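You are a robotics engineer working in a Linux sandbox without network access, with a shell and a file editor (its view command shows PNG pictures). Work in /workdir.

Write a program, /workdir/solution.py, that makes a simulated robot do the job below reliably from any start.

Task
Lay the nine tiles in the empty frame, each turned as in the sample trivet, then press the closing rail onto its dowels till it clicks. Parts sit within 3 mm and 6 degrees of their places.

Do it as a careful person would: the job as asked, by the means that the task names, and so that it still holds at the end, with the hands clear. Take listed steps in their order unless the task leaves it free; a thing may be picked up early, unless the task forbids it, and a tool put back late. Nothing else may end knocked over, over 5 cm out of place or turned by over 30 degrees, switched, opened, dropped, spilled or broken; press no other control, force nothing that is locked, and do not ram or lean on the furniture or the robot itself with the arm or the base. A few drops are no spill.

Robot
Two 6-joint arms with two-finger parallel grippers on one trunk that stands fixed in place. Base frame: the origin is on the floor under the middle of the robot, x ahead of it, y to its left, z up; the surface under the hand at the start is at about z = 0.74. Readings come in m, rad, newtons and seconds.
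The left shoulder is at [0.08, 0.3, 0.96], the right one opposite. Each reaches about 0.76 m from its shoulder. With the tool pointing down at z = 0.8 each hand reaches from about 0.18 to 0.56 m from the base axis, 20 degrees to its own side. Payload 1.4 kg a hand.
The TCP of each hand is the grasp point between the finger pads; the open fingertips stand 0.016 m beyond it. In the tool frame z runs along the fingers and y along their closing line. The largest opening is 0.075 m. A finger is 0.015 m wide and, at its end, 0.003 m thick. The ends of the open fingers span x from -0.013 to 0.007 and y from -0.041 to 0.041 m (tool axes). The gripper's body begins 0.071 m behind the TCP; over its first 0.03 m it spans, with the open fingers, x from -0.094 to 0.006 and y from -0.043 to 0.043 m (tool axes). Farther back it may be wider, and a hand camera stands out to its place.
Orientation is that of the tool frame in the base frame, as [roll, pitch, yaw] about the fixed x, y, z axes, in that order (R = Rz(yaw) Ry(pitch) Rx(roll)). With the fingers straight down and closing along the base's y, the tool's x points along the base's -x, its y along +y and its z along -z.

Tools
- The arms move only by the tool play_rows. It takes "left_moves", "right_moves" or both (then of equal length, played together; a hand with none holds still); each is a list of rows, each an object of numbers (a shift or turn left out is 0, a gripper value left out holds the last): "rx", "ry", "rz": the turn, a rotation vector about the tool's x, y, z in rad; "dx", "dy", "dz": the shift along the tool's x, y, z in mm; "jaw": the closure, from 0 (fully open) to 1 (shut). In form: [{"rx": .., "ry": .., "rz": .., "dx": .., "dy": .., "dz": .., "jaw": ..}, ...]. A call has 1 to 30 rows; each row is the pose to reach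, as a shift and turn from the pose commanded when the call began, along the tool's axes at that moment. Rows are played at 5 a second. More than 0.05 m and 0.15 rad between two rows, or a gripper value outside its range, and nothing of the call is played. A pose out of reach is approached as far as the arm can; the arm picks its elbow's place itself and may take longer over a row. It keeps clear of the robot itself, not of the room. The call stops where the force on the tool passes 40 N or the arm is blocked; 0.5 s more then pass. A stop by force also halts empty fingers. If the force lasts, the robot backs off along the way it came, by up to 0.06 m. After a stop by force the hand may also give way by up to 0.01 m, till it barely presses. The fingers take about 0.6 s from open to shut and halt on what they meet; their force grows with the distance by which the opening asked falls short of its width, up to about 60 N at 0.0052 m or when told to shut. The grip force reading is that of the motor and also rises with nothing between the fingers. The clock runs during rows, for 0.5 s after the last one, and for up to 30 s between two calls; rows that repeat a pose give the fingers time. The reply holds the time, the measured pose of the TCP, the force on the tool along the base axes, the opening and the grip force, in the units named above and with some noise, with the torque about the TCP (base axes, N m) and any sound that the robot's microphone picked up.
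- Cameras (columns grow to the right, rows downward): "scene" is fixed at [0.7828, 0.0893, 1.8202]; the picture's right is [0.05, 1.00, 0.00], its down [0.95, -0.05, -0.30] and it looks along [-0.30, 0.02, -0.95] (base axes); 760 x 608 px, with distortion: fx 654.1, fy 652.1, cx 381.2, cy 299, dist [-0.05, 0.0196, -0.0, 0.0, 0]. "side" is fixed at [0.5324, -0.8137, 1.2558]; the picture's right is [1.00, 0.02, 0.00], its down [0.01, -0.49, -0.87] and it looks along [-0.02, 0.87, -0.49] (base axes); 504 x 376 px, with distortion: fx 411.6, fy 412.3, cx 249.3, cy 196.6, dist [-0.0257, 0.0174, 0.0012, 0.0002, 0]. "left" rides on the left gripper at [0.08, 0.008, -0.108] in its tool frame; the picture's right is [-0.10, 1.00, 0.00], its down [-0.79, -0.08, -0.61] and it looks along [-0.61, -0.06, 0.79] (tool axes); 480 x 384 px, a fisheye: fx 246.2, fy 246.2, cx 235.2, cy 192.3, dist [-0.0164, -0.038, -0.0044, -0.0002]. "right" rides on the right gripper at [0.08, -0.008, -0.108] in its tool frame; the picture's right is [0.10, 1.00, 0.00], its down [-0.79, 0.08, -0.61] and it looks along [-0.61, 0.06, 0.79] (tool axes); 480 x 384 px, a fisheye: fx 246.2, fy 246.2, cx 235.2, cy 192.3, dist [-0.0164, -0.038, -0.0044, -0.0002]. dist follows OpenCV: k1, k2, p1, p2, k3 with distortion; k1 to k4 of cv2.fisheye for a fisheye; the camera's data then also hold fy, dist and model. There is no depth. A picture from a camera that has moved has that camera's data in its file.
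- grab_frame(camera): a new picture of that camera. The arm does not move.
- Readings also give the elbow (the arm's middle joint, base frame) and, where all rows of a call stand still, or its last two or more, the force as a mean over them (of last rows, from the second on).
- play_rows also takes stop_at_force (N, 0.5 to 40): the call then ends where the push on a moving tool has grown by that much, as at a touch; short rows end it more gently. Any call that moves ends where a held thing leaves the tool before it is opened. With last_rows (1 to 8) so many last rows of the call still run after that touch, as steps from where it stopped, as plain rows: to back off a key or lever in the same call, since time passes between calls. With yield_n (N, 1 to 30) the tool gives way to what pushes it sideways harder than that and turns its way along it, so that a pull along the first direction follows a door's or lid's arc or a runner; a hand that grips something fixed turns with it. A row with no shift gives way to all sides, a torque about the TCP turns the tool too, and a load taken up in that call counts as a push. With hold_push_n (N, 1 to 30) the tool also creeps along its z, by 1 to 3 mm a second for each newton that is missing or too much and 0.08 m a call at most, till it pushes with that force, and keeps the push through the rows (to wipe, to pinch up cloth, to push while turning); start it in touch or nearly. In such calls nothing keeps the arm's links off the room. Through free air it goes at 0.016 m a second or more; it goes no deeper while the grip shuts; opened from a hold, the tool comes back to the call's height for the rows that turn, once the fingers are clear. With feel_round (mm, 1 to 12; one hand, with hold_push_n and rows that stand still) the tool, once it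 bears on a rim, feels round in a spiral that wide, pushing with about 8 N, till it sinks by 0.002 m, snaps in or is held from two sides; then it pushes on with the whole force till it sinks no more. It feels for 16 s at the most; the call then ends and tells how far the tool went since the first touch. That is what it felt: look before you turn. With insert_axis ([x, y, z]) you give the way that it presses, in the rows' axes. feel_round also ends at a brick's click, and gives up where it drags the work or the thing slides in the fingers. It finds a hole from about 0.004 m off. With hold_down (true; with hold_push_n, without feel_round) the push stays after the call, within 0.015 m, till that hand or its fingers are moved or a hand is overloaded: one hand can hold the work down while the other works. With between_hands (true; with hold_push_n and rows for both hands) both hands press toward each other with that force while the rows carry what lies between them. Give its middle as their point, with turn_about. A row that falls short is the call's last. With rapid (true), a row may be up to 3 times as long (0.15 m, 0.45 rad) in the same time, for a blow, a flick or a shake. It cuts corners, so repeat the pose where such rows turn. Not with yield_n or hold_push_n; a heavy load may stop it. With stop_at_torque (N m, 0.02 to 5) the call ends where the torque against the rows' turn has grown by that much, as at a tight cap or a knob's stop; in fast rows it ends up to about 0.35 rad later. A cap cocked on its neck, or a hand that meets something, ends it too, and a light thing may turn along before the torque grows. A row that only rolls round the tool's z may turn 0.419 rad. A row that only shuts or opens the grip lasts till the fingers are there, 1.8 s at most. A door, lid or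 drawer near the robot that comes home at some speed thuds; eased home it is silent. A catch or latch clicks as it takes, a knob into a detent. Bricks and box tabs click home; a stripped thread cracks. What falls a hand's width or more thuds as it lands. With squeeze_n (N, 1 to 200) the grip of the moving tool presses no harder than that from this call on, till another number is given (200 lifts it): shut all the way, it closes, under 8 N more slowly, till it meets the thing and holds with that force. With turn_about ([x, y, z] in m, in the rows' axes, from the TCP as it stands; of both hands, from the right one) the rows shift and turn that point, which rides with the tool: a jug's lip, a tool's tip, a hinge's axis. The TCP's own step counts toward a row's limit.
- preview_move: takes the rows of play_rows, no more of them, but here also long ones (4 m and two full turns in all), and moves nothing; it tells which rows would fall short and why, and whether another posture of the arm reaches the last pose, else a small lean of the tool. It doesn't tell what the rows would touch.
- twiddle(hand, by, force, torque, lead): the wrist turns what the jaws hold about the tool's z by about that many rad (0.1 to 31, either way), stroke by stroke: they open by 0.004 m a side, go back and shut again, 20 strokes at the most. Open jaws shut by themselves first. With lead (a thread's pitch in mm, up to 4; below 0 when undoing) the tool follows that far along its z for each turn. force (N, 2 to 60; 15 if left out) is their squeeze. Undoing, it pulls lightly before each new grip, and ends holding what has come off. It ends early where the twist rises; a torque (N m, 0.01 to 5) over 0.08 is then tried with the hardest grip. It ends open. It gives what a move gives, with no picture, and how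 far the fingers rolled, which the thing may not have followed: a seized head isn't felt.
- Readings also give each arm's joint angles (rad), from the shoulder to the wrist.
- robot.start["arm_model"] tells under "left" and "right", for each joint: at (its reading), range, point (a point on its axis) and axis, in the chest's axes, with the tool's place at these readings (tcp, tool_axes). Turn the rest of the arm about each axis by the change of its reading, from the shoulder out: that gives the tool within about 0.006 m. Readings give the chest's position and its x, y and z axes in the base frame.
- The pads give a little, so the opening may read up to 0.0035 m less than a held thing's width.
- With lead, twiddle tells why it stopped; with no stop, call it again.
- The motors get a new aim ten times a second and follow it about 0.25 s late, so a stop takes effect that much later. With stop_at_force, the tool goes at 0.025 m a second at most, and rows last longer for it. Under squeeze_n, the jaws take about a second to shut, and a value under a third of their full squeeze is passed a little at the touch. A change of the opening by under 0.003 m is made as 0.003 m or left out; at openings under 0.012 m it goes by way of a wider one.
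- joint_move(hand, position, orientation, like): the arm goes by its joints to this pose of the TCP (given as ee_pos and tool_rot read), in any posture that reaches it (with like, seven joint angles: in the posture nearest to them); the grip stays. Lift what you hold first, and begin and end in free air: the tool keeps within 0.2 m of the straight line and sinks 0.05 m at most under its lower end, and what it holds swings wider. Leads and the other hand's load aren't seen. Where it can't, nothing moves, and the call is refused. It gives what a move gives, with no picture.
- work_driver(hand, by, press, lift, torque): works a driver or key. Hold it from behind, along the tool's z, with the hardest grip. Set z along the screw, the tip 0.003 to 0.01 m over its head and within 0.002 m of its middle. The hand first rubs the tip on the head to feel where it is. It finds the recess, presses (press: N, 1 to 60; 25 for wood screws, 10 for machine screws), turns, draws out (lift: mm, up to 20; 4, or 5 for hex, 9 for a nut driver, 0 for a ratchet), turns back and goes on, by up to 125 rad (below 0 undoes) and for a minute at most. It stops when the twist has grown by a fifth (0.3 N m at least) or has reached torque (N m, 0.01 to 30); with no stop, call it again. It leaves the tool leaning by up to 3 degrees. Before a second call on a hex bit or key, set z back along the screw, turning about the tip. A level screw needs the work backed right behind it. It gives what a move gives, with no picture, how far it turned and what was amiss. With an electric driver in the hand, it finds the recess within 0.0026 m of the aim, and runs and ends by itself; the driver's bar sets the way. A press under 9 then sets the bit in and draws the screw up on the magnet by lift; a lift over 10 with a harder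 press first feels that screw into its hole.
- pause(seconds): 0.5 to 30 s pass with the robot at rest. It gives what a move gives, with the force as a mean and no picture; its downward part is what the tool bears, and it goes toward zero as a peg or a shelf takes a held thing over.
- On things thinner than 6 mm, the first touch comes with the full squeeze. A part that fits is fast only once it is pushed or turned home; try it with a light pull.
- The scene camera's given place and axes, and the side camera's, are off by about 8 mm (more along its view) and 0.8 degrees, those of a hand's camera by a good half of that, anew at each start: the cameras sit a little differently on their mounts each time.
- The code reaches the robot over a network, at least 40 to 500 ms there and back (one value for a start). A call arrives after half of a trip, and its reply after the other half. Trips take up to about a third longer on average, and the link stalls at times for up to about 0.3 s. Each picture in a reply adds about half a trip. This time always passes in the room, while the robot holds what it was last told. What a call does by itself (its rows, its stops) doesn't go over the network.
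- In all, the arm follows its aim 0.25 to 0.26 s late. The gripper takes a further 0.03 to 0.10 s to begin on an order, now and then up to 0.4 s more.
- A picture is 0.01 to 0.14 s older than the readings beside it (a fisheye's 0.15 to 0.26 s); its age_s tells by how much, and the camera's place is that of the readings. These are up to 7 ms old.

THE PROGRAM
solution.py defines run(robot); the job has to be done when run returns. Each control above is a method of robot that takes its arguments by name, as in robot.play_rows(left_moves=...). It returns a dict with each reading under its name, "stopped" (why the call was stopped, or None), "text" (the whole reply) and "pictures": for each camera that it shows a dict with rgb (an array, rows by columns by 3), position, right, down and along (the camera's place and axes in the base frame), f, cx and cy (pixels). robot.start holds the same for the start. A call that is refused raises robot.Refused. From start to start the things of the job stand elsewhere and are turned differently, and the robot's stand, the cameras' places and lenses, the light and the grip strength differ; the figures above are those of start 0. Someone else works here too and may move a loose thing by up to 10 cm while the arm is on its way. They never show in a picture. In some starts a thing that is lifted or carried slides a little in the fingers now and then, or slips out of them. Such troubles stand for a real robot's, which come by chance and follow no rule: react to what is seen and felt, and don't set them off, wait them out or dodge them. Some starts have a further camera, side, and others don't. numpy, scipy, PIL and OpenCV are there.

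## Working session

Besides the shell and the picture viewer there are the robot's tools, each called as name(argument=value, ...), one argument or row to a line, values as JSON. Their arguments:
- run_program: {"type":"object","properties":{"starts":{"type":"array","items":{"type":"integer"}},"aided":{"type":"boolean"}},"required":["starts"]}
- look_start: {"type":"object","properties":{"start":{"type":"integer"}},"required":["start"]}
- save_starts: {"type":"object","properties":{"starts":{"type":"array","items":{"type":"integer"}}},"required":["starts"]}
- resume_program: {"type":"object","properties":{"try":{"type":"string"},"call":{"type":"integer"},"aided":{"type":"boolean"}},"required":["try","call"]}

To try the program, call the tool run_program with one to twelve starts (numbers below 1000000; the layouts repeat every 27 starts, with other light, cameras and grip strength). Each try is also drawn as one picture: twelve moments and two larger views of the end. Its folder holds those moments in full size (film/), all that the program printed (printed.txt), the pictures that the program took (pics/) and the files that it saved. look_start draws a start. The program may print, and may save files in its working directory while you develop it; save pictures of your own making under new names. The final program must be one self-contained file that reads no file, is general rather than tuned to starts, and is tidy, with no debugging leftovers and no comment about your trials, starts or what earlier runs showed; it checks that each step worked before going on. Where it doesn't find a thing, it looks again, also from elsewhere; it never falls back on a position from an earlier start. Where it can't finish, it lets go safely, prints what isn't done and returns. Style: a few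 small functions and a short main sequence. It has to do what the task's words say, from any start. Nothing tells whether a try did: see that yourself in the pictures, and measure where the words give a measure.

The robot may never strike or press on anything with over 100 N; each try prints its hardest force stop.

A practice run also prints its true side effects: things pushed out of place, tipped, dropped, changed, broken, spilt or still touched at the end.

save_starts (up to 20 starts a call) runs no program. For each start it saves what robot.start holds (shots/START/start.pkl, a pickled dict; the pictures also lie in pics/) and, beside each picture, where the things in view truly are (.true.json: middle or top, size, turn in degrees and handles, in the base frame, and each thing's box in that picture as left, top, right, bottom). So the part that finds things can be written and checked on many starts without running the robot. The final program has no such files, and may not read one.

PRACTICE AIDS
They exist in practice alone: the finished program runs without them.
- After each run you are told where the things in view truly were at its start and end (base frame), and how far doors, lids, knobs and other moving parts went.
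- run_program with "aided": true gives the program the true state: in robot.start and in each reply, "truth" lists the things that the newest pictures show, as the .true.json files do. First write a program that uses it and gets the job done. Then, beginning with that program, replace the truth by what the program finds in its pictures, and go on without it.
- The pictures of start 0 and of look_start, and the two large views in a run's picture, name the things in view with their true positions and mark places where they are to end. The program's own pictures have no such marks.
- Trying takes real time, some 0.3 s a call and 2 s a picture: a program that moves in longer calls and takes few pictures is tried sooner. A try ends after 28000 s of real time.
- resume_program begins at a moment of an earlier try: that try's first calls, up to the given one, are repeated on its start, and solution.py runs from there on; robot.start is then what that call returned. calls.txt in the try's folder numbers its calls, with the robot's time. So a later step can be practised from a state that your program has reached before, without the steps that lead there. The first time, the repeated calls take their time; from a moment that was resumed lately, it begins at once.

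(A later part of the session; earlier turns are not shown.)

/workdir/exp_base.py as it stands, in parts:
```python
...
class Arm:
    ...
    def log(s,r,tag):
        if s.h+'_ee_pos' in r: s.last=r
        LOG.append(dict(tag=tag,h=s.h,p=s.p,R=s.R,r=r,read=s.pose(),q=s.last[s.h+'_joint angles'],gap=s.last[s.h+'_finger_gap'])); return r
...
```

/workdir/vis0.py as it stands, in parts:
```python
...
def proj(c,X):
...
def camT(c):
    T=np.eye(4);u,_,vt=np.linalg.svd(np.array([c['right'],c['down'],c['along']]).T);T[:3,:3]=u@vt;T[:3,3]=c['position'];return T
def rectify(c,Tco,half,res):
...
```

View /workdir/v/a.png

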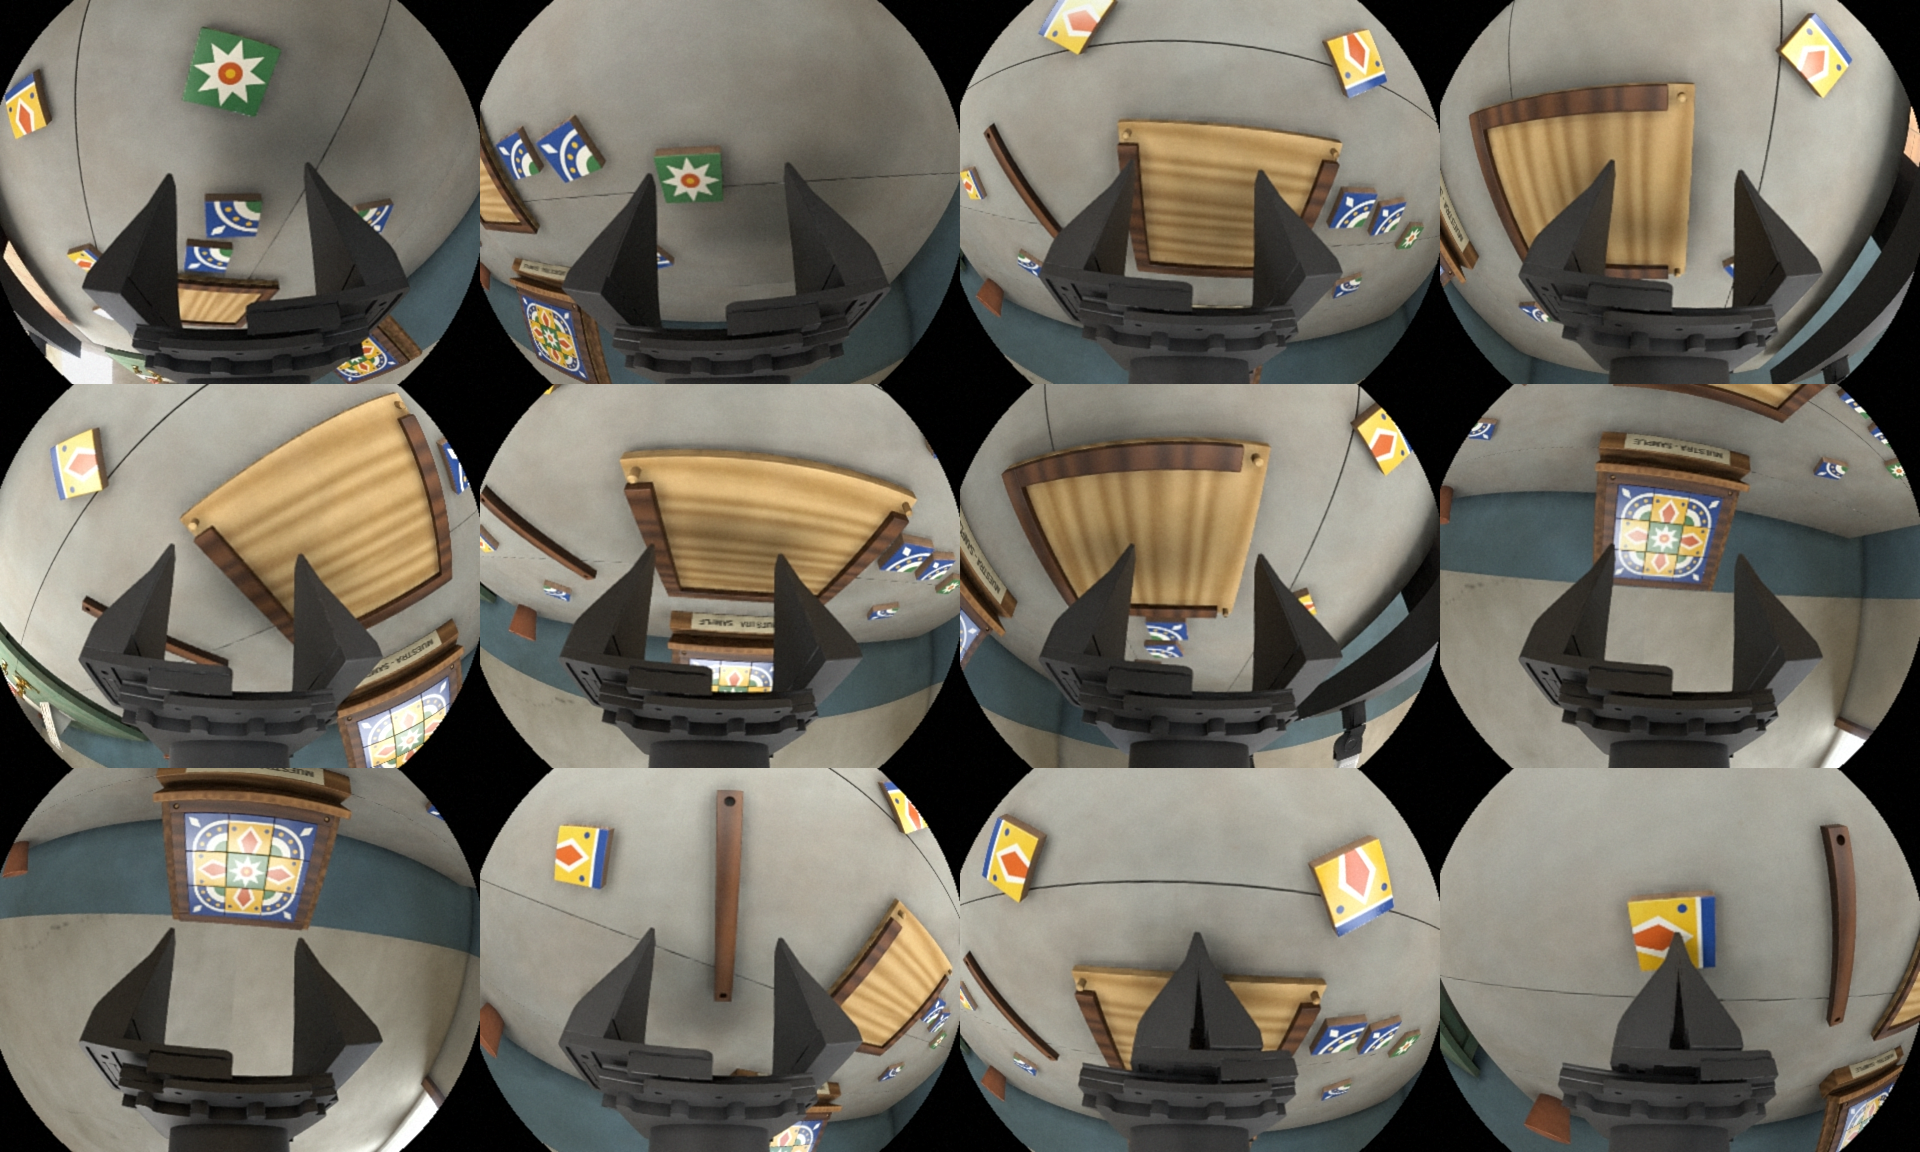

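```bash
cd /workdir; mkdir -p src; cat > src/a_geom.py <<'E'
import itertools
from dataclasses import dataclass

import cv2
import numpy as np
from scipy.ndimage import gaussian_filter1d
from scipy.spatial.transform import Rotation

MM = 0.001
DEG = np.pi / 180


# ---------------------------------------------------------------- poses (4 x 4 matrices)

def shift(x=0.0, y=0.0, z=0.0):
    pose = np.eye(4)
    pose[:3, 3] = x, y, z
    return pose


def turn(x=0.0, y=0.0, z=0.0):
    pose = np.eye(4)
    pose[:3, :3] = cv2.Rodrigues(np.array([x, y, z], float))[0]
    return pose


def inv(pose):
    return np.linalg.inv(pose)


def apply(pose, points):
    return np.asarray(points) @ pose[:3, :3].T + pose[:3, 3]


def twist(pose):
    """The shift and the rotation vector of a pose."""
    return np.r_[pose[:3, 3], Rotation.from_matrix(pose[:3, :3]).as_rotvec()]


def untwist(six):
    return shift(*six[:3]) @ turn(*six[3:])


def pose_of(position, axes):
    pose = shift(*position)
    pose[:3, :3] = Rotation.from_matrix(np.transpose(axes)).as_matrix()
    return pose


def yaw_of(pose):
    return np.arctan2(pose[1, 0] - pose[0, 1], pose[0, 0] + pose[1, 1])


def tilt_of(pose):
    return np.arccos(np.clip(pose[2, 2], -1, 1))


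def level(pose, z):
    """The same place and yaw, lying flat at height z."""
    return shift(pose[0, 3], pose[1, 3], z) @ turn(z=yaw_of(pose))


def wrap(angle, period=2 * np.pi):
    return (angle + period / 2) % period - period / 2


def norm(vector):
    return np.linalg.norm(vector, axis=-1)
E
cat > dev_shapes.py <<'E'
exec(open('src/a_geom.py').read())
TABLE=(135,135,125);PINE=(190,150,90);WALNUT=(85,55,40);CLAY=(125,85,60);HOLE=(20,15,10)
BLUE=(35,65,135);WHITE=(215,215,195);YELLOW=(215,170,30);RED=(175,70,35);GREEN=(55,120,65)
def disc(x,y,r,n=12):
    a=np.arange(n*4)*np.pi/2/n
    return np.c_[x+r*np.cos(a),y+r*np.sin(a)]
def mirrored(half):
    return np.array(half+[(-x,y) for x,y in half[::-1]],float)
def star(a,b):
    t=np.arange(16)*np.pi/8
    return np.c_[np.cos(t),np.sin(t)]*np.tile([a,b],8)[:,None]
class Shape:
    def __init__(s,boxes,marks=(),step=3.0):
        s.boxes=[(np.array(lo)*MM,np.array(hi)*MM,np.array(top,np.float32),0.7*np.array(side,np.float32)) for lo,hi,top,side in boxes]
        s.marks=marks
        P=[];D=[];G=[]
        for bi,(lo,hi,_,_) in enumerate(boxes):
            for axis in (0,1):
                for side,z in itertools.product((lo,hi),(lo[2],hi[2])):
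                    n=round((hi[axis]-lo[axis])/step/1.0,0) if False else s.count(hi[axis]-lo[axis],step)
                    p=np.zeros((n,3));p[:,axis]=np.linspace(lo[axis]+2,hi[axis]-2,n);p[:,1-axis]=side[1-axis];p[:,2]=z
                    P.append(p);D.append(np.tile(np.eye(3)[axis],(n,1)));G+=[(bi,axis,side is hi,z==hi[2])]*n
        lo,hi=np.array(boxes[0][0]),np.array(boxes[0][1])
        s.paint=None
        if marks:
            s.paint=np.full((int(round((hi[1]-lo[1])*10))+1,int(round((hi[0]-lo[0])*10))+1,3),boxes[0][2],np.uint8)
        for mi,(col,poly) in enumerate(marks):
            cv2.fillPoly(s.paint,[np.round((poly-lo[:2])*160).astype(np.int32)],col,shift=4)
            d=np.roll(poly,-1,0)-poly
            for t in ((0.5,) if len(poly)>20 else (0.3,0.5,0.7) if len(poly)>10 else np.linspace(.15,.85,6)):
                p=poly+t*d
                P.append(np.c_[p,np.full(len(p),hi[2])]);D.append(np.c_[d/(norm(d)[:,None]+1e-9),np.zeros(len(p))]);G+=[('m',mi)]*len(p)
        s.points=np.vstack(P)*MM;s.along=np.vstack(D);s.group=G
        s.ok=np.array([g[0]!='m' for g in G])|np.all((s.points[:,:2]>(lo[:2]+1.5)*MM)&(s.points[:,:2]<(hi[:2]-1.5)*MM),1)
    def count(s,l,step): return 4 if l<30 else 12 if l<100 else 30
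def make(g):
    h=g['half'];t=g['thick']
    tile=lambda c,m:Shape([((-h,-h,-t),(h,h,0),c,CLAY)],m)
    S={}
    S['blue']=tile(BLUE,[(WHITE,disc(-25,-25,g['b1'],20)),(BLUE,disc(-25,-25,g['b2'],20)),(WHITE,disc(-25,-25,g['b3'],16)),(GREEN,disc(-25,-25,g['b4'],12))]+
        [(YELLOW,disc(-25+g['b5']*np.cos(a*DEG),-25+g['b5']*np.sin(a*DEG),g['b6'],6)) for a in (45-g['b7'],45,45+g['b7'])]+
        [(WHITE,np.array([(g['b8'],g['b8']),(g['b9'],g['b10']),(g['b11'],g['b11']),(g['b10'],g['b9'])]))])
    S['yellow']=tile(YELLOW,[(WHITE,mirrored([(25,g['y1']),(25,25)])),(BLUE,mirrored([(25,g['y2']),(25,25)])),
        (WHITE,np.array([(g['y3'],-25),(g['y4'],g['y5']),(0,g['y6']),(-g['y4'],g['y5']),(-g['y3'],-25)])),
        (RED,np.array([(g['y7'],-25),(g['y8'],g['y9']),(0,g['y10']),(-g['y8'],g['y9']),(-g['y7'],-25)])),
        (BLUE,disc(g['y11'],g['y12'],g['y13'],6)),(BLUE,disc(-g['y11'],g['y12'],g['y13'],6))])
    S['green']=tile(GREEN,[(WHITE,star(g['g1'],g['g2'])),(RED,disc(0,0,g['g3'],6)),(YELLOW,disc(0,0,g['g4'],6))])
    o,i,e,hb,hw=g['outer'],g['inner'],g['end'],g['base'],g['wall']
    S['frame']=Shape([((-g['front'],-o,-hb),(o,o,0),PINE,PINE),((i,-o,0),(o,o,hw),WALNUT,WALNUT),((-e,i,0),(i,o,hw),WALNUT,WALNUT),((-e,-o,0),(i,-i,hw),WALNUT,WALNUT)])
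    S['rail']=Shape([((-g['rl'],-g['rw'],-g['rt']),(g['rl'],g['rw'],0),WALNUT,WALNUT)],[(HOLE,disc(s*g['rh'],0,g['rr'],6)) for s in (1,-1)])
    return S
G0=dict(half=25,thick=11,b1=41.2,b2=36.5,b3=24.5,b4=14.5,b5=30.5,b6=3,b7=27,b8=6,b9=17,b10=10,b11=21,
 y1=14,y2=16.5,y3=8,y4=15,y5=-8,y6=11.5,y7=4.2,y8=9.5,y9=-8,y10=5.5,y11=18.5,y12=6,y13=3,g1=23,g2=11,g3=7.5,g4=3,
 outer=93.5,inner=76.5,end=76.5,base=10,wall=10,front=93.5,rl=93.5,rw=8.5,rt=11,rh=85,rr=3.5)
@dataclass(eq=False)
class Thing:
    shape: object
    pose: np.ndarray
class View:
    def __init__(s,c,pose=None):
        s.c=c;s.pose=pose_of(c['position'],[c['right'],c['down'],c['along']]) if pose is None else pose
        s.rgb=c['rgb'].astype(np.float32);s.free=np.ones(s.rgb.shape[:2],np.uint8)
        s.K=np.array([[c['f'],0,c['cx']],[0,c['fy'],c['cy']],[0,0,1.]])
        s.free[cv2.dilate((cv2.blur(s.rgb.max(2),(5,5))<14).astype(np.uint8),np.ones((9,9)))>0]=0
    def pixels(s,P):
        from vis0 import proj
        return proj(s.c,apply(inv(s.pose),P))
    def rays(s,uv):
        f=cv2.fisheye.undistortPoints if s.c['model']=='fisheye' else cv2.undistortPoints
        xy=f(uv.reshape(-1,1,2).astype(float),s.K,np.array(s.c['dist'],float))[:,0]
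        return np.c_[xy,np.ones(len(xy))]@s.pose[:3,:3].T
def cast(origin,rays,things):
    colour=np.full((len(rays),3),TABLE,np.float32);depth=np.full(len(rays),np.inf)
    for th in things:
        o=apply(inv(th.pose),origin);d=(rays@th.pose[:3,:3]).T;k=1/(d+1e-12)
        for lo,hi,top,side in th.shape.boxes:
            a,b=(lo-o)[:,None]*k,(hi-o)[:,None]*k
            near=np.minimum(a,b);t=near.max(0)
            hit=np.flatnonzero((t<np.maximum(a,b).min(0))&(t>0)&(t<depth))
            depth[hit]=t[hit];colour[hit]=side
            hit=hit[near[2,hit]==t[hit]];colour[hit]=top
            if th.shape.paint is not None:
                ij=np.round((o[:2,None]+d[:2,hit]*t[hit]-lo[:2,None])*1e4).astype(int)
                colour[hit]=th.shape.paint[ij[1],ij[0]]
    return colour,depth
def sample(img,uv):
    uv=uv.astype(np.float32);return cv2.remap(img,uv[...,0],uv[...,1],cv2.INTER_LINEAR)
OPP=np.array([[.4,.4,.4],[.7,-.7,0],[.4,.4,-.8]],np.float32).T
def edges(view,thing,scene,scale):
    sh=thing.shape;idx=np.flatnonzero(sh.ok)
    P=apply(thing.pose,sh.points[idx]);uv=view.pixels(P)
    t=view.pixels(P+1e-4*sh.along[idx]@thing.pose[:3,:3].T)-uv;n=np.c_[-t[:,1],t[:,0]]/(norm(t)[:,None]+1e-12)
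    line=lambda m:uv[:,None]+n[:,None]*((np.arange(2*m)-m+.5)*.5*scale)[:,None]
    keep=(sample(view.free,line(6)).min(1)>0)&(apply(inv(view.pose),P)[:,2]>.02)
    if keep.sum()<4: return idx[:0],uv[:0],n[:0],np.zeros(0),0
    idx,uv,n,P=idx[keep],uv[keep],n[keep],P[keep]
    exp=cast(view.pose[:3,3],view.rays(line(8)),scene)[0].reshape(len(uv),16,3)@OPP
    dep=cast(view.pose[:3,3],P-view.pose[:3,3],scene)[1]
    keep=(norm(exp[:,9]-exp[:,6])>25)&(dep>0.995)
    if keep.sum()<4: return idx[:0],uv[:0],n[:0],np.zeros(0),0
    idx,uv,n,exp=idx[keep],uv[keep],n[keep],exp[keep]
    exp=np.diff(gaussian_filter1d(exp,2.0,axis=1,mode='nearest'),axis=1)
    obs=np.diff(sample(cv2.GaussianBlur(view.rgb,(0,0),.6*scale),line(18))@OPP,axis=1)
    win=np.lib.stride_tricks.sliding_window_view(obs,15,axis=1)
    score=np.einsum('nsck,nkc->ns',win,exp)/np.sqrt((exp**2).sum((1,2)))[:,None]/np.sqrt((win**2).sum((2,3))+30)
    b=(score[:,1:-1]-.0006*(np.arange(19)-9)**2).argmax(1)+1;r=np.arange(len(b))
    l,m,h=score[r,b-1],score[r,b],score[r,b+1]
    off=(b-10+np.clip((h-l)/(2*np.maximum(2*m-l-h,1e-6)),-1,1))*.5*scale
    good=m>.6
    return idx[good],(uv+n*off[:,None])[good],n[good],m[good]**2,len(idx)
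def fit(view,thing,others=(),sigma=(.02,)*3+(.1,)*3,scales=(3,2,1,1),riders=()):
    start=thing.pose;x=np.zeros(6);sigma=np.array(sigma);pose=start
    for sc in scales:
        cur=Thing(thing.shape,pose)
        idx,tgt,n,w,total=edges(view,cur,[cur,*others,*[Thing(r.shape,pose@inv(start)@r.pose) for r in riders]],sc)
        if len(idx)<6: return start,0,None
        P=thing.shape.points[idx]
        res=lambda x:((view.pixels(apply(start@untwist(x),P))-tgt)*n).sum(1)
        r=res(x);J=np.array([(res(x+e*1e-5)-r)/1e-5 for e in np.eye(6)]).T;x0=x.copy()
        for c in (4,2,1,.7,.5,.5):
            e=r+J@(x-x0);ww=w/(1+(e/(c*sc))**2)**2/sc**2
            H=(J.T*ww)@J+np.diag(sigma**-2.)
            x=x-np.linalg.solve(H,(J.T*ww)@e+x/sigma**2)
        pose=start@untwist(x)
    r=res(x)
    return pose,(np.abs(r)<.8).sum()/total,(idx,tgt,n,w,r,total,H)
def draw(view,thing,info,z=2):
    im=cv2.resize(view.c['rgb'],None,fx=z,fy=z,interpolation=cv2.INTER_CUBIC)
    if info:
        uv=view.pixels(apply(thing.pose,thing.shape.points[info[0]]))
        for p,r in zip(uv,info[4]): cv2.circle(im,tuple(((p+.5)*z*16-8).astype(int)),16,(0,255,0) if abs(r)<.8 else (255,0,255),-1,cv2.LINE_AA,4)
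    return im
E
cat > t1.py <<'E'
from dev_shapes import *
import pickle,time
np.set_printoptions(precision=1,suppress=True,linewidth=200)
S=make(G0);ims=[];DATA=[]
for run in ['007_start6','007_start13','007_start24']:
    st,L=pickle.load(open(f'runs/{run}/log.pkl','rb'))
    for e in L:
        k=e['tag'][3:]
        if not e['tag'].startswith('pic') or k not in S: continue
        c=list(e['r']['pictures'].values())[0]
        tt=[t for t in e['r']['truth'] if k in t['name']]
        if not tt: continue
        t=min(tt,key=lambda t:norm(t['centre']-e['p']))
        T=shift(*t['centre'][:2],.75 if k=='frame' else .751)@turn(z=(t['yaw']+90*(k=='frame'))*DEG)
        v=View(c); v.free[285:]=0; v.free[cv2.dilate(((cv2.blur(v.rgb,(3,3)).max(2)<75)&(np.ptp(cv2.blur(v.rgb,(3,3)),axis=2)<9)).astype(np.uint8),np.ones((5,5)))>0]=0
        t0=time.time();p,q,info=fit(v,Thing(S[k],T),scales=(6,4,3,2,1,1))
        tool=shift(*e['read'][0]);tool[:3,:3]=e['read'][1]
        d=T@inv(p)@tool
        print(run,k,round(q,2),info and (len(info[0]),info[5],round(np.median(np.abs(info[4])),2)),'cam-at-tcp err',(d[:3,3]-tool[:3,3])*1e3,twist(d@inv(tool))[3:]/DEG,'q',np.array(e['q'])[[0,1,3,4,5,6]],round(time.time()-t0,2))
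        ims.append(draw(v,Thing(S[k],p),info,1.6))
        if q>.5: DATA.append((k,c,v.free,p))
pickle.dump(DATA,open('geo.pkl','wb'))
ims=[ims[i] for i in (0,3,9,10,14,17)]
cv2.imwrite('v/a.png',np.vstack([np.hstack(ims[i:i+2]) for i in range(0,len(ims),2)])[:,:,::-1])
E
python3 t1.py
```

```text
007_start6 green 0.74 (145, 156, np.float64(0.37)) cam-at-tcp err [-1.  -7.6 -7.4] [-3.8 -4.  -0. ] q [ 0.2  0.7  1.6  0.8  1.6 -1. ] 0.03
007_start6 green 0.87 (146, 150, np.float64(0.31)) cam-at-tcp err [ 2.3 -1.9 -6.5] [-2.1 -4.9 -0.9] q [0.  0.9 1.3 1.  1.6 0. ] 0.03
007_start6 green 0.91 (150, 156, np.float64(0.29)) cam-at-tcp err [ 3.3  3.9 -4.9] [-0.8 -5.3 -0.4] q [-0.1  0.8  1.5  0.9  1.6  0.8] 0.03
007_start6 blue 0.85 (214, 216, np.float64(0.27)) cam-at-tcp err [-3.2 -9.6 -5.9] [-6.2 -0.9 -0. ] q [ 0.5  1.   1.   1.1  1.6 -0.7] 0.03
007_start6 blue 0.81 (218, 218, np.float64(0.33)) cam-at-tcp err [ 8.4 -7.4 -2. ] [-3.4 -4.2  0.3] q [0.3 1.2 0.7 1.2 1.6 0.3] 0.04
007_start6 blue 0.08 (46, 218, np.float64(1.99)) cam-at-tcp err [-1.1  6.1 -5. ] [-0.2 -0.5  0.1] q [0.1 0.9 1.3 1.  1.6 1.1] 0.04
007_start6 yellow 0.9 (164, 167, np.float64(0.31)) cam-at-tcp err [-10.6 -19.  -12. ] [-4.9 -3.7  0.1] q [ 0.9  0.8  1.4  0.9  1.6 -0.3] 0.04
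007_start6 yellow 0.85 (179, 180, np.float64(0.24)) cam-at-tcp err [ -2.4 -13.6  -9.5] [-3.4 -4.9 -0.1] q [0.7 0.8 1.5 0.9 1.6 0.7] 0.04
007_start6 yellow 0.88 (168, 168, np.float64(0.23)) cam-at-tcp err [-1.1 -9.8 -4.8] [-3.4 -4.   0.3] q [0.6 0.5 1.9 0.7 1.6 1.6] 0.04
007_start6 frame 0.53 (153, 192, np.float64(0.2)) cam-at-tcp err [ 0.6 -1.6  3.3] [-3.6  1.2 -3.5] q [0.5 0.8 1.4 0.9 1.6 0.5] 0.05
007_start6 frame 0.81 (223, 229, np.float64(0.25)) cam-at-tcp err [ 2.9 -9.9  6.1] [-5.5  0.4 -3.9] q [ 0.7  0.8  1.5  0.9  1.6 -0.9] 0.05
007_start6 frame 0.73 (203, 211, np.float64(0.26)) cam-at-tcp err [ 1.1 -4.5  5.4] [-3.4 -0.5 -3.7] q [ 0.6  0.9  1.2  1.   1.6 -0.1] 0.06
007_start6 frame 0.63 (222, 222, np.float64(0.21)) cam-at-tcp err [ 1.6 -4.7  1.8] [-3.4  0.4 -3.6] q [0.4 0.8 1.5 0.9 1.6 1.1] 0.06
007_start6 frame 0.47 (201, 204, np.float64(0.97)) cam-at-tcp err [-1.5 -4.7  0.6] [-1.8 -0.2 -4.6] q [0.6 0.8 1.4 0.7 1.8 0.5] 0.06
007_start6 frame 0.4 (211, 238, np.float64(1.03)) cam-at-tcp err [ 1.9 -7.6 -4.7] [-1.  -1.1 -4.1] q [0.6 0.6 1.9 0.3 1.8 0.5] 0.05
007_start6 frame 0.59 (228, 252, np.float64(0.37)) cam-at-tcp err [ -1.2 -10.    0.7] [-4.4  0.9 -4.3] q [ 0.5  0.7  1.6  0.7  1.3 -1. ] 0.06
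007_start6 frame 0.95 (74, 75, np.float64(0.13)) cam-at-tcp err [-26.1 -20.4  19.1] [ 0.5  1.4 -3.6] q [0.5 0.4 1.7 0.2 1.8 0.2] 0.03
007_start6 frame 0 None cam-at-tcp err [0. 0. 0.] [-0. -0.  0.] q [ 0.6  0.5  1.7 -0.2  2.1  0.2] 0.0
007_start6 rail 0.97 (116, 116, np.float64(0.15)) cam-at-tcp err [-2.7 -5.2  0. ] [ 0.7  0.3 -4.3] q [ 0.1  0.8  1.3  1.   1.6 -0.3] 0.03
007_start6 rail 1.0 (113, 113, np.float64(0.21)) cam-at-tcp err [ 2.  -0.4  0.3] [-0.1  2.6 -3.2] q [-0.   0.8  1.5  0.9  1.6  1.1] 0.02
007_start13 yellow 0.94 (102, 102, np.float64(0.16)) cam-at-tcp err [ -1.9 -13.3  -4.3] [-1.9 -1.4  1.9] q [ 0.6  0.8  1.4  0.9  1.6 -0.6] 0.03
007_start13 yellow 0.99 (136, 136, np.float64(0.24)) cam-at-tcp err [ 3.1 -7.6 -2. ] [-0.3 -5.1  1.6] q [0.4 0.8 1.3 1.  1.6 0.4] 0.03
007_start13 yellow 0.96 (144, 144, np.float64(0.22)) cam-at-tcp err [3.5 0.3 0.4] [ 0.2 -4.7  1.6] q [0.3 0.7 1.7 0.8 1.6 1.3] 0.03
007_start13 frame 0.58 (130, 159, np.float64(0.2)) cam-at-tcp err [-0.1  2.1  6. ] [ 0.7  1.9 -0.9] q [0.5 0.8 1.4 0.9 1.6 0.5] 0.04
007_start13 frame 0.75 (233, 236, np.float64(0.29)) cam-at-tcp err [-1.4 -2.7  4.9] [ 0.8  1.3 -1.3] q [ 0.7  0.8  1.5  0.9  1.6 -0.9] 0.05
007_start13 frame 0.74 (195, 200, np.float64(0.2)) cam-at-tcp err [-2.2  1.2  4.9] [ 0.7  0.6 -1. ] q [ 0.6  0.9  1.2  1.   1.6 -0.1] 0.06
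007_start13 frame 0.67 (202, 203, np.float64(0.28)) cam-at-tcp err [0.4 0.3 3.2] [ 0.9 -0.3 -0.8] q [0.4 0.8 1.5 0.9 1.6 1.1] 0.05
007_start13 frame 0.44 (185, 185, np.float64(0.93)) cam-at-tcp err [-3.5  3.6  3.3] [-0.5  0.6 -1.1] q [0.6 0.8 1.4 0.7 1.8 0.5] 0.06
007_start13 frame 0.52 (204, 215, np.float64(0.56)) cam-at-tcp err [-3.6 -0.4  2.6] [ 0.6  0.7 -0.7] q [0.6 0.6 1.9 0.3 1.8 0.5] 0.05
007_start13 frame 0.46 (185, 200, np.float64(0.75)) cam-at-tcp err [-3.5 -1.2  4.3] [ 0.7  0.4 -0.9] q [ 0.5  0.7  1.6  0.7  1.3 -1. ] 0.06
007_start13 frame 0.9 (51, 51, np.float64(0.16)) cam-at-tcp err [-25.2  -9.5  19.8] [ 0.2 -0.2  0. ] q [0.5 0.4 1.7 0.2 1.8 0.2] 0.03
007_start13 frame 0 None cam-at-tcp err [0. 0. 0.] [ 0.  0. -0.] q [ 0.6  0.5  1.7 -0.2  2.1  0.2] 0.0
007_start13 rail 0.75 (49, 53, np.float64(0.25)) cam-at-tcp err [-2.1  2.3 -0.9] [ 3.5 -2.4 -0.9] q [-0.1  0.3  2.3  0.6  1.6 -0.9] 0.03
007_start13 rail 0.98 (103, 104, np.float64(0.2)) cam-at-tcp err [4.3 3.3 4.9] [ 1.3  0.1 -1.2] q [-0.3  0.3  2.2  0.6  1.6  0.4] 0.03
007_start24 blue 0.8 (190, 200, np.float64(0.31)) cam-at-tcp err [-3.3  0.7 -1.3] [ 0.9 -1.2 -2.8] q [ 0.3  0.8  1.5  0.9  1.6 -1. ] 0.04
007_start24 blue 0.85 (216, 219, np.float64(0.27)) cam-at-tcp err [-6.5 -1.8 -0.8] [ 0.8 -4.9 -2.8] q [0.1 0.9 1.2 1.  1.6 0.1] 0.03
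007_start24 blue 0.85 (208, 218, np.float64(0.29)) cam-at-tcp err [-4.2 -4.2 -4. ] [-0.3 -1.7 -3.7] q [-0.1  0.8  1.4  0.9  1.6  0.9] 0.03
007_start24 frame 0.76 (160, 164, np.float64(0.16)) cam-at-tcp err [ 9.2 -9.6 -1.7] [-3.9  3.9  1.1] q [0.5 0.8 1.4 0.9 1.6 0.5] 0.05
007_start24 frame 0.8 (221, 226, np.float64(0.33)) cam-at-tcp err [ 5.6 -5.1 -4. ] [-5.1  1.4  0.6] q [ 0.7  0.8  1.5  0.9  1.6 -0.9] 0.05
007_start24 frame 0.77 (183, 186, np.float64(0.26)) cam-at-tcp err [ 9.6 -5.4 -3.4] [-5.4  2.   1.2] q [ 0.6  0.9  1.2  1.   1.6 -0.1] 0.05
007_start24 frame 0.63 (213, 215, np.float64(0.19)) cam-at-tcp err [  3.6 -14.5  -4.3] [-3.   3.1  1.3] q [0.4 0.8 1.5 0.9 1.6 1.1] 0.06
007_start24 frame 0.53 (192, 193, np.float64(0.25)) cam-at-tcp err [  9.5 -13.6  -4.2] [-3.8  3.1  0.6] q [0.6 0.8 1.4 0.7 1.8 0.5] 0.06
007_start24 frame 0.5 (192, 220, np.float64(0.39)) cam-at-tcp err [  8.4 -13.3  -4.5] [-4.3  2.7 -0.1] q [0.6 0.6 1.9 0.3 1.8 0.5] 0.05
007_start24 frame 0.54 (211, 247, np.float64(0.21)) cam-at-tcp err [ 5.6 -2.9 -2.2] [-3.8  3.3  1. ] q [ 0.5  0.7  1.6  0.7  1.3 -1. ] 0.05
007_start24 frame 1.0 (86, 86, np.float64(0.09)) cam-at-tcp err [-11.1 -25.3  14.4] [-3.5  3.1  0.1] q [0.5 0.4 1.7 0.2 1.8 0.2] 0.04
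007_start24 frame 0 None cam-at-tcp err [0. 0. 0.] [-0.  0.  0.] q [ 0.6  0.5  1.7 -0.2  2.1  0.2] 0.0
007_start24 rail 0.91 (62, 66, np.float64(0.16)) cam-at-tcp err [ 1.2 -9.7 -7.7] [-2.3  1.9  1.2] q [0.1 1.  1.1 1.1 1.6 0.5] 0.02
007_start24 rail 0.93 (105, 107, np.float64(0.12)) cam-at-tcp err [ 2.7 -0.2 -3.4] [-3.1  2.8  1. ] q [ 0.3  1.   1.2  1.1  1.6 -0.9] 0.02
```

```bash
cd /workdir; cat > t2.py <<'E'
from dev_shapes import *
import pickle,time,sys
np.set_printoptions(precision=2,suppress=True,linewidth=200)
DATA=pickle.load(open(sys.argv[1],'rb'))
g=dict(G0)
try: g.update(pickle.load(open('g.pkl','rb')))
except Exception: pass
keys={'blue':[k for k in g if k[0]=='b' and k!='base'],'yellow':[k for k in g if k[0]=='y'],'green':[k for k in g if k[0]=='g'],'frame':['inner','end','base','wall','front'],'rail':['rw','rt','rh','rr']}
for kind,ks in keys.items():
    D=[[View(c),p,f] for k,c,f,p in DATA if k==kind]
    for d in D: d[0].free=d[2]
    for it in range(5):
        S=make(g)[kind]; dP=[]
        for k in ks:
            g2=dict(g);g2[k]+=0.01;dP.append((make(g2)[kind].points-S.points)/0.01)
        H=np.eye(len(ks))*0.5;b=np.zeros(len(ks));Q=[];RR=[]
        for d in D:
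            v=d[0];p,q,info=fit(v,Thing(S,d[1]),scales=(2,1,1));d[1]=p
            if info is None or info[5]<60: continue
            Q.append(q)
            idx,tgt,n,w,r=info[:5];RR+=list(r)
            f=lambda T,P:((v.pixels(apply(T,P))-tgt)*n).sum(1)
            Jp=np.array([(f(p@untwist(e*1e-5),S.points[idx])-r)/1e-5 for e in np.eye(6)]).T
            Jg=np.array([(f(p,S.points[idx]+x[idx]*.01)-r)/.01 for x in dP]).T
            ww=w/(1+(r/(3 if it<2 else 1))**2)
            A=(Jp.T*ww)@Jp+np.eye(6)*100;B=(Jp.T*ww)@Jg
            H+=(Jg.T*ww)@Jg-B.T@np.linalg.solve(A,B);b+=(Jg.T*ww)@r-B.T@np.linalg.solve(A,(Jp.T*ww)@r)
        for k,x in zip(ks,np.linalg.solve(H,b)): g[k]=float(g[k]-x)
    print(kind,len(Q),np.round(Q,2),'med',np.median(np.abs(RR)).round(3),{k:round(g[k],2) for k in ks})
pickle.dump(g,open('g.pkl','wb'))
E
sed -i 's/if q>.5: DATA/if q>.35: DATA/' t1.py; python3 t1.py >/dev/null; python3 t2.py geo.pkl; sed -i "s/S=make(G0)/S=make(pickle.load(open('g.pkl','rb')))/" t1.py; python3 t1.py | grep -v "None" | cut -c1-170 | sed 's/np.float64//'
```

```text
blue 5 [0.96 0.91 0.94 0.93 0.91] med 0.075 {'b1': 41.99, 'b2': 37.2, 'b3': 25.29, 'b4': 14.99, 'b5': 31.19, 'b6': 2.75, 'b7': 27.18, 'b8': 5.81, 'b9': 17.38, 'b10': 10.12, 'b11': 20.8}
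yellow 6 [0.95 0.97 0.99 1.   0.97 1.  ] med 0.096 {'y1': 13.81, 'y2': 16.98, 'y3': 8.14, 'y4': 15.24, 'y5': -7.84, 'y6': 11.95, 'y7': 3.99, 'y8': 9.55, 'y9': -8.31, 'y10': 5.68, 'y11': 18.61, 'y12': 6.24, 'y13': 2.65}
green 3 [0.89 0.97 0.96] med 0.143 {'g1': 24.2, 'g2': 12.04, 'g3': 7.53, 'g4': 2.89}
frame 23 [0.81 0.93 0.95 1.   0.96 0.78 0.9  0.96 0.86 0.94 0.96 1.   0.99 0.91 0.95 0.96 0.9  0.98 0.99 0.97 0.86 0.9  0.99] med 0.116 {'inner': 76.75, 'end': 75.78, 'base': 8.75, 'wall': 6.05, 'front': 93.53}
rail 5 [0.97 1.   0.99 0.9  0.98] med 0.118 {'rw': 8.59, 'rt': 9.66, 'rh': 85.07, 'rr': 3.3}
007_start6 green 0.87 (151, 156, (0.16)) cam-at-tcp err [-1.6 -7.2 -6.3] [-4.  -4.6  0. ] q [ 0.2  0.7  1.6  0.8  1.6 -1. ] 0.04
007_start6 green 0.95 (146, 150, (0.16)) cam-at-tcp err [ 1.7 -1.9 -7.2] [-2.2 -5.6 -0.7] q [0.  0.9 1.3 1.  1.6 0. ] 0.03
007_start6 green 0.96 (151, 156, (0.13)) cam-at-tcp err [ 2.7  4.  -5.4] [-0.7 -6.1 -0.6] q [-0.1  0.8  1.5  0.9  1.6  0.8] 0.03
007_start6 blue 0.97 (210, 216, (0.07)) cam-at-tcp err [ -6.  -11.7  -6.7] [-4.  -4.4  0.3] q [ 0.5  1.   1.   1.1  1.6 -0.7] 0.04
007_start6 blue 0.91 (202, 218, (0.08)) cam-at-tcp err [ 6.  -8.6 -0.8] [-2.6 -6.7  0.3] q [0.3 1.2 0.7 1.2 1.6 0.3] 0.03
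007_start6 blue 0.08 (45, 218, (1.56)) cam-at-tcp err [ -0.3   6.  -11.9] [-0.3 -0.4  0.3] q [0.1 0.9 1.3 1.  1.6 1.1] 0.02
007_start6 yellow 0.98 (164, 167, (0.1)) cam-at-tcp err [-10.4 -18.  -10.8] [-6.5 -3.5  0.1] q [ 0.9  0.8  1.4  0.9  1.6 -0.3] 0.03
007_start6 yellow 0.97 (179, 180, (0.14)) cam-at-tcp err [ -2.6 -12.9  -9.1] [-4.7 -5.  -0.3] q [0.7 0.8 1.5 0.9 1.6 0.7] 0.03
007_start6 yellow 0.99 (168, 168, (0.09)) cam-at-tcp err [-1.2 -9.8 -4.6] [-3.4 -4.1  0.2] q [0.6 0.5 1.9 0.7 1.6 1.6] 0.03
007_start6 frame 0.81 (164, 202, (0.1)) cam-at-tcp err [ 1.  -3.1 -0.3] [-3.3  0.2 -3.4] q [0.5 0.8 1.4 0.9 1.6 0.5] 0.05
007_start6 frame 0.93 (232, 239, (0.16)) cam-at-tcp err [  2.5 -10.9   1.8] [-3.6  0.1 -4. ] q [ 0.7  0.8  1.5  0.9  1.6 -0.9] 0.06
007_start6 frame 0.95 (201, 210, (0.13)) cam-at-tcp err [ 2.3 -5.6  1.6] [-3.  -0.3 -3.5] q [ 0.6  0.9  1.2  1.   1.6 -0.1] 0.05
007_start6 frame 1.0 (222, 222, (0.1)) cam-at-tcp err [ 2.3 -4.  -1.6] [-3.6  0.6 -3.7] q [0.4 0.8 1.5 0.9 1.6 1.1] 0.05
007_start6 frame 0.96 (200, 205, (0.11)) cam-at-tcp err [ 0.2 -5.5 -2.9] [-1.7  0.4 -4.2] q [0.6 0.8 1.4 0.7 1.8 0.5] 0.06
007_start6 frame 0.78 (212, 245, (0.14)) cam-at-tcp err [ 1.6 -7.4 -4.1] [-1.3  0.5 -4.2] q [0.6 0.6 1.9 0.3 1.8 0.5] 0.06
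007_start6 frame 0.9 (234, 254, (0.1)) cam-at-tcp err [ -0.1 -10.   -0.9] [-3.6  1.9 -3.9] q [ 0.5  0.7  1.6  0.7  1.3 -1. ] 0.06
007_start6 frame 0.96 (67, 68, (0.07)) cam-at-tcp err [-1.3 -4.1 -8.6] [ 1.   2.  -3.2] q [0.5 0.4 1.7 0.2 1.8 0.2] 0.03
007_start6 rail 0.97 (117, 117, (0.16)) cam-at-tcp err [-1.7 -4.8  1.4] [ 0.3  1.1 -4.2] q [ 0.1  0.8  1.3  1.   1.6 -0.3] 0.02
007_start6 rail 1.0 (113, 113, (0.08)) cam-at-tcp err [1.5 2.  0.2] [-2.9  1.7 -3.4] q [-0.   0.8  1.5  0.9  1.6  1.1] 0.03
007_start13 yellow 1.0 (114, 114, (0.08)) cam-at-tcp err [ -2.6 -11.5  -2.2] [-3.6 -2.   1.7] q [ 0.6  0.8  1.4  0.9  1.6 -0.6] 0.02
007_start13 yellow 0.99 (136, 136, (0.1)) cam-at-tcp err [ 2.2 -6.3 -1.3] [-1.8 -6.1  1.4] q [0.4 0.8 1.3 1.  1.6 0.4] 0.03
007_start13 yellow 1.0 (144, 144, (0.08)) cam-at-tcp err [3.1 1.  0.4] [-0.7 -5.   1.6] q [0.3 0.7 1.7 0.8 1.6 1.3] 0.03
007_start13 frame 0.86 (138, 160, (0.1)) cam-at-tcp err [0.2 1.3 2.1] [ 0.8  0.8 -0.9] q [0.5 0.8 1.4 0.9 1.6 0.5] 0.04
007_start13 frame 0.94 (235, 237, (0.17)) cam-at-tcp err [-2.1 -2.5  0.3] [ 0.9  1.  -1.4] q [ 0.7  0.8  1.5  0.9  1.6 -0.9] 0.05
007_start13 frame 0.96 (214, 220, (0.12)) cam-at-tcp err [-1.   0.1  1.2] [ 1.1  0.7 -0.9] q [ 0.6  0.9  1.2  1.   1.6 -0.1] 0.05
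007_start13 frame 1.0 (201, 202, (0.11)) cam-at-tcp err [ 1.4 -0.1  2.2] [ 0.6  0.7 -0.8] q [0.4 0.8 1.5 0.9 1.6 1.1] 0.05
007_start13 frame 0.99 (186, 186, (0.12)) cam-at-tcp err [-1.3 -0.7 -0.1] [ 1.2  1.2 -0.6] q [0.6 0.8 1.4 0.7 1.8 0.5] 0.05
007_start13 frame 0.91 (205, 215, (0.15)) cam-at-tcp err [-0.9 -2.4 -0.9] [ 1.   1.2 -0.4] q [0.6 0.6 1.9 0.3 1.8 0.5] 0.05
007_start13 frame 0.94 (230, 238, (0.11)) cam-at-tcp err [-3.  -2.4  2.4] [ 0.8  1.2 -0.7] q [ 0.5  0.7  1.6  0.7  1.3 -1. ] 0.05
007_start13 frame 0.96 (47, 47, (0.07)) cam-at-tcp err [-2.4 -0.6 -2.5] [1.3 1.2 1.1] q [0.5 0.4 1.7 0.2 1.8 0.2] 0.03
007_start13 rail 0.74 (50, 54, (0.31)) cam-at-tcp err [-1.6  2.7  0.1] [ 3.1 -1.9 -0.9] q [-0.1  0.3  2.3  0.6  1.6 -0.9] 0.02
007_start13 rail 0.99 (103, 104, (0.12)) cam-at-tcp err [3.5 3.4 4.8] [ 1.  -0.7 -1. ] q [-0.3  0.3  2.2  0.6  1.6  0.4] 0.03
007_start24 blue 0.94 (188, 200, (0.08)) cam-at-tcp err [-0.3  1.4 -0.8] [ 0.3  1.4 -2.9] q [ 0.3  0.8  1.5  0.9  1.6 -1. ] 0.04
007_start24 blue 0.92 (203, 207, (0.09)) cam-at-tcp err [-1.4 -2.3 -1.2] [ 1.2  1.  -3. ] q [0.1 0.9 1.2 1.  1.6 0.1] 0.03
007_start24 blue 0.91 (204, 218, (0.07)) cam-at-tcp err [-1.5 -5.2 -3.5] [ 1.   2.1 -3.1] q [-0.1  0.8  1.4  0.9  1.6  0.9] 0.04
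007_start24 frame 0.96 (160, 166, (0.1)) cam-at-tcp err [  9.3 -10.8  -5.4] [-3.7  2.8  1.2] q [0.5 0.8 1.4 0.9 1.6 0.5] 0.05
007_start24 frame 0.9 (219, 229, (0.16)) cam-at-tcp err [ 6.3 -6.  -5.2] [-4.1  2.4  0.9] q [ 0.7  0.8  1.5  0.9  1.6 -0.9] 0.06
007_start24 frame 0.98 (198, 200, (0.13)) cam-at-tcp err [10.2 -7.7 -5. ] [-3.8  2.2  1.5] q [ 0.6  0.9  1.2  1.   1.6 -0.1] 0.06
007_start24 frame 0.99 (213, 215, (0.1)) cam-at-tcp err [  4.2 -13.5  -7. ] [-3.4  3.4  1.2] q [0.4 0.8 1.5 0.9 1.6 1.1] 0.06
007_start24 frame 0.97 (195, 196, (0.1)) cam-at-tcp err [  9.7 -13.4  -8.1] [-3.9  3.1  0.5] q [0.6 0.8 1.4 0.7 1.8 0.5] 0.05
007_start24 frame 0.86 (195, 220, (0.12)) cam-at-tcp err [ 11.  -14.8  -8.6] [-3.9  3.1  0.3] q [0.6 0.6 1.9 0.3 1.8 0.5] 0.06
007_start24 frame 0.9 (235, 251, (0.1)) cam-at-tcp err [ 3.1 -1.9 -5.8] [-4.   2.6  0.9] q [ 0.5  0.7  1.6  0.7  1.3 -1. ] 0.06
007_start24 frame 0.99 (77, 77, (0.07)) cam-at-tcp err [ 10.   -4.1 -14.1] [-3.6  3.2  0. ] q [0.5 0.4 1.7 0.2 1.8 0.2] 0.03
007_start24 rail 0.91 (72, 76, (0.16)) cam-at-tcp err [  1.8 -10.5  -6.8] [-1.6  2.4  1.2] q [0.1 1.  1.1 1.1 1.6 0.5] 0.02
007_start24 rail 0.98 (105, 107, (0.11)) cam-at-tcp err [ 4.5 -1.5 -3.9] [-1.5  3.5  1.6] q [ 0.3  1.   1.2  1.1  1.6 -0.9] 0.03
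```

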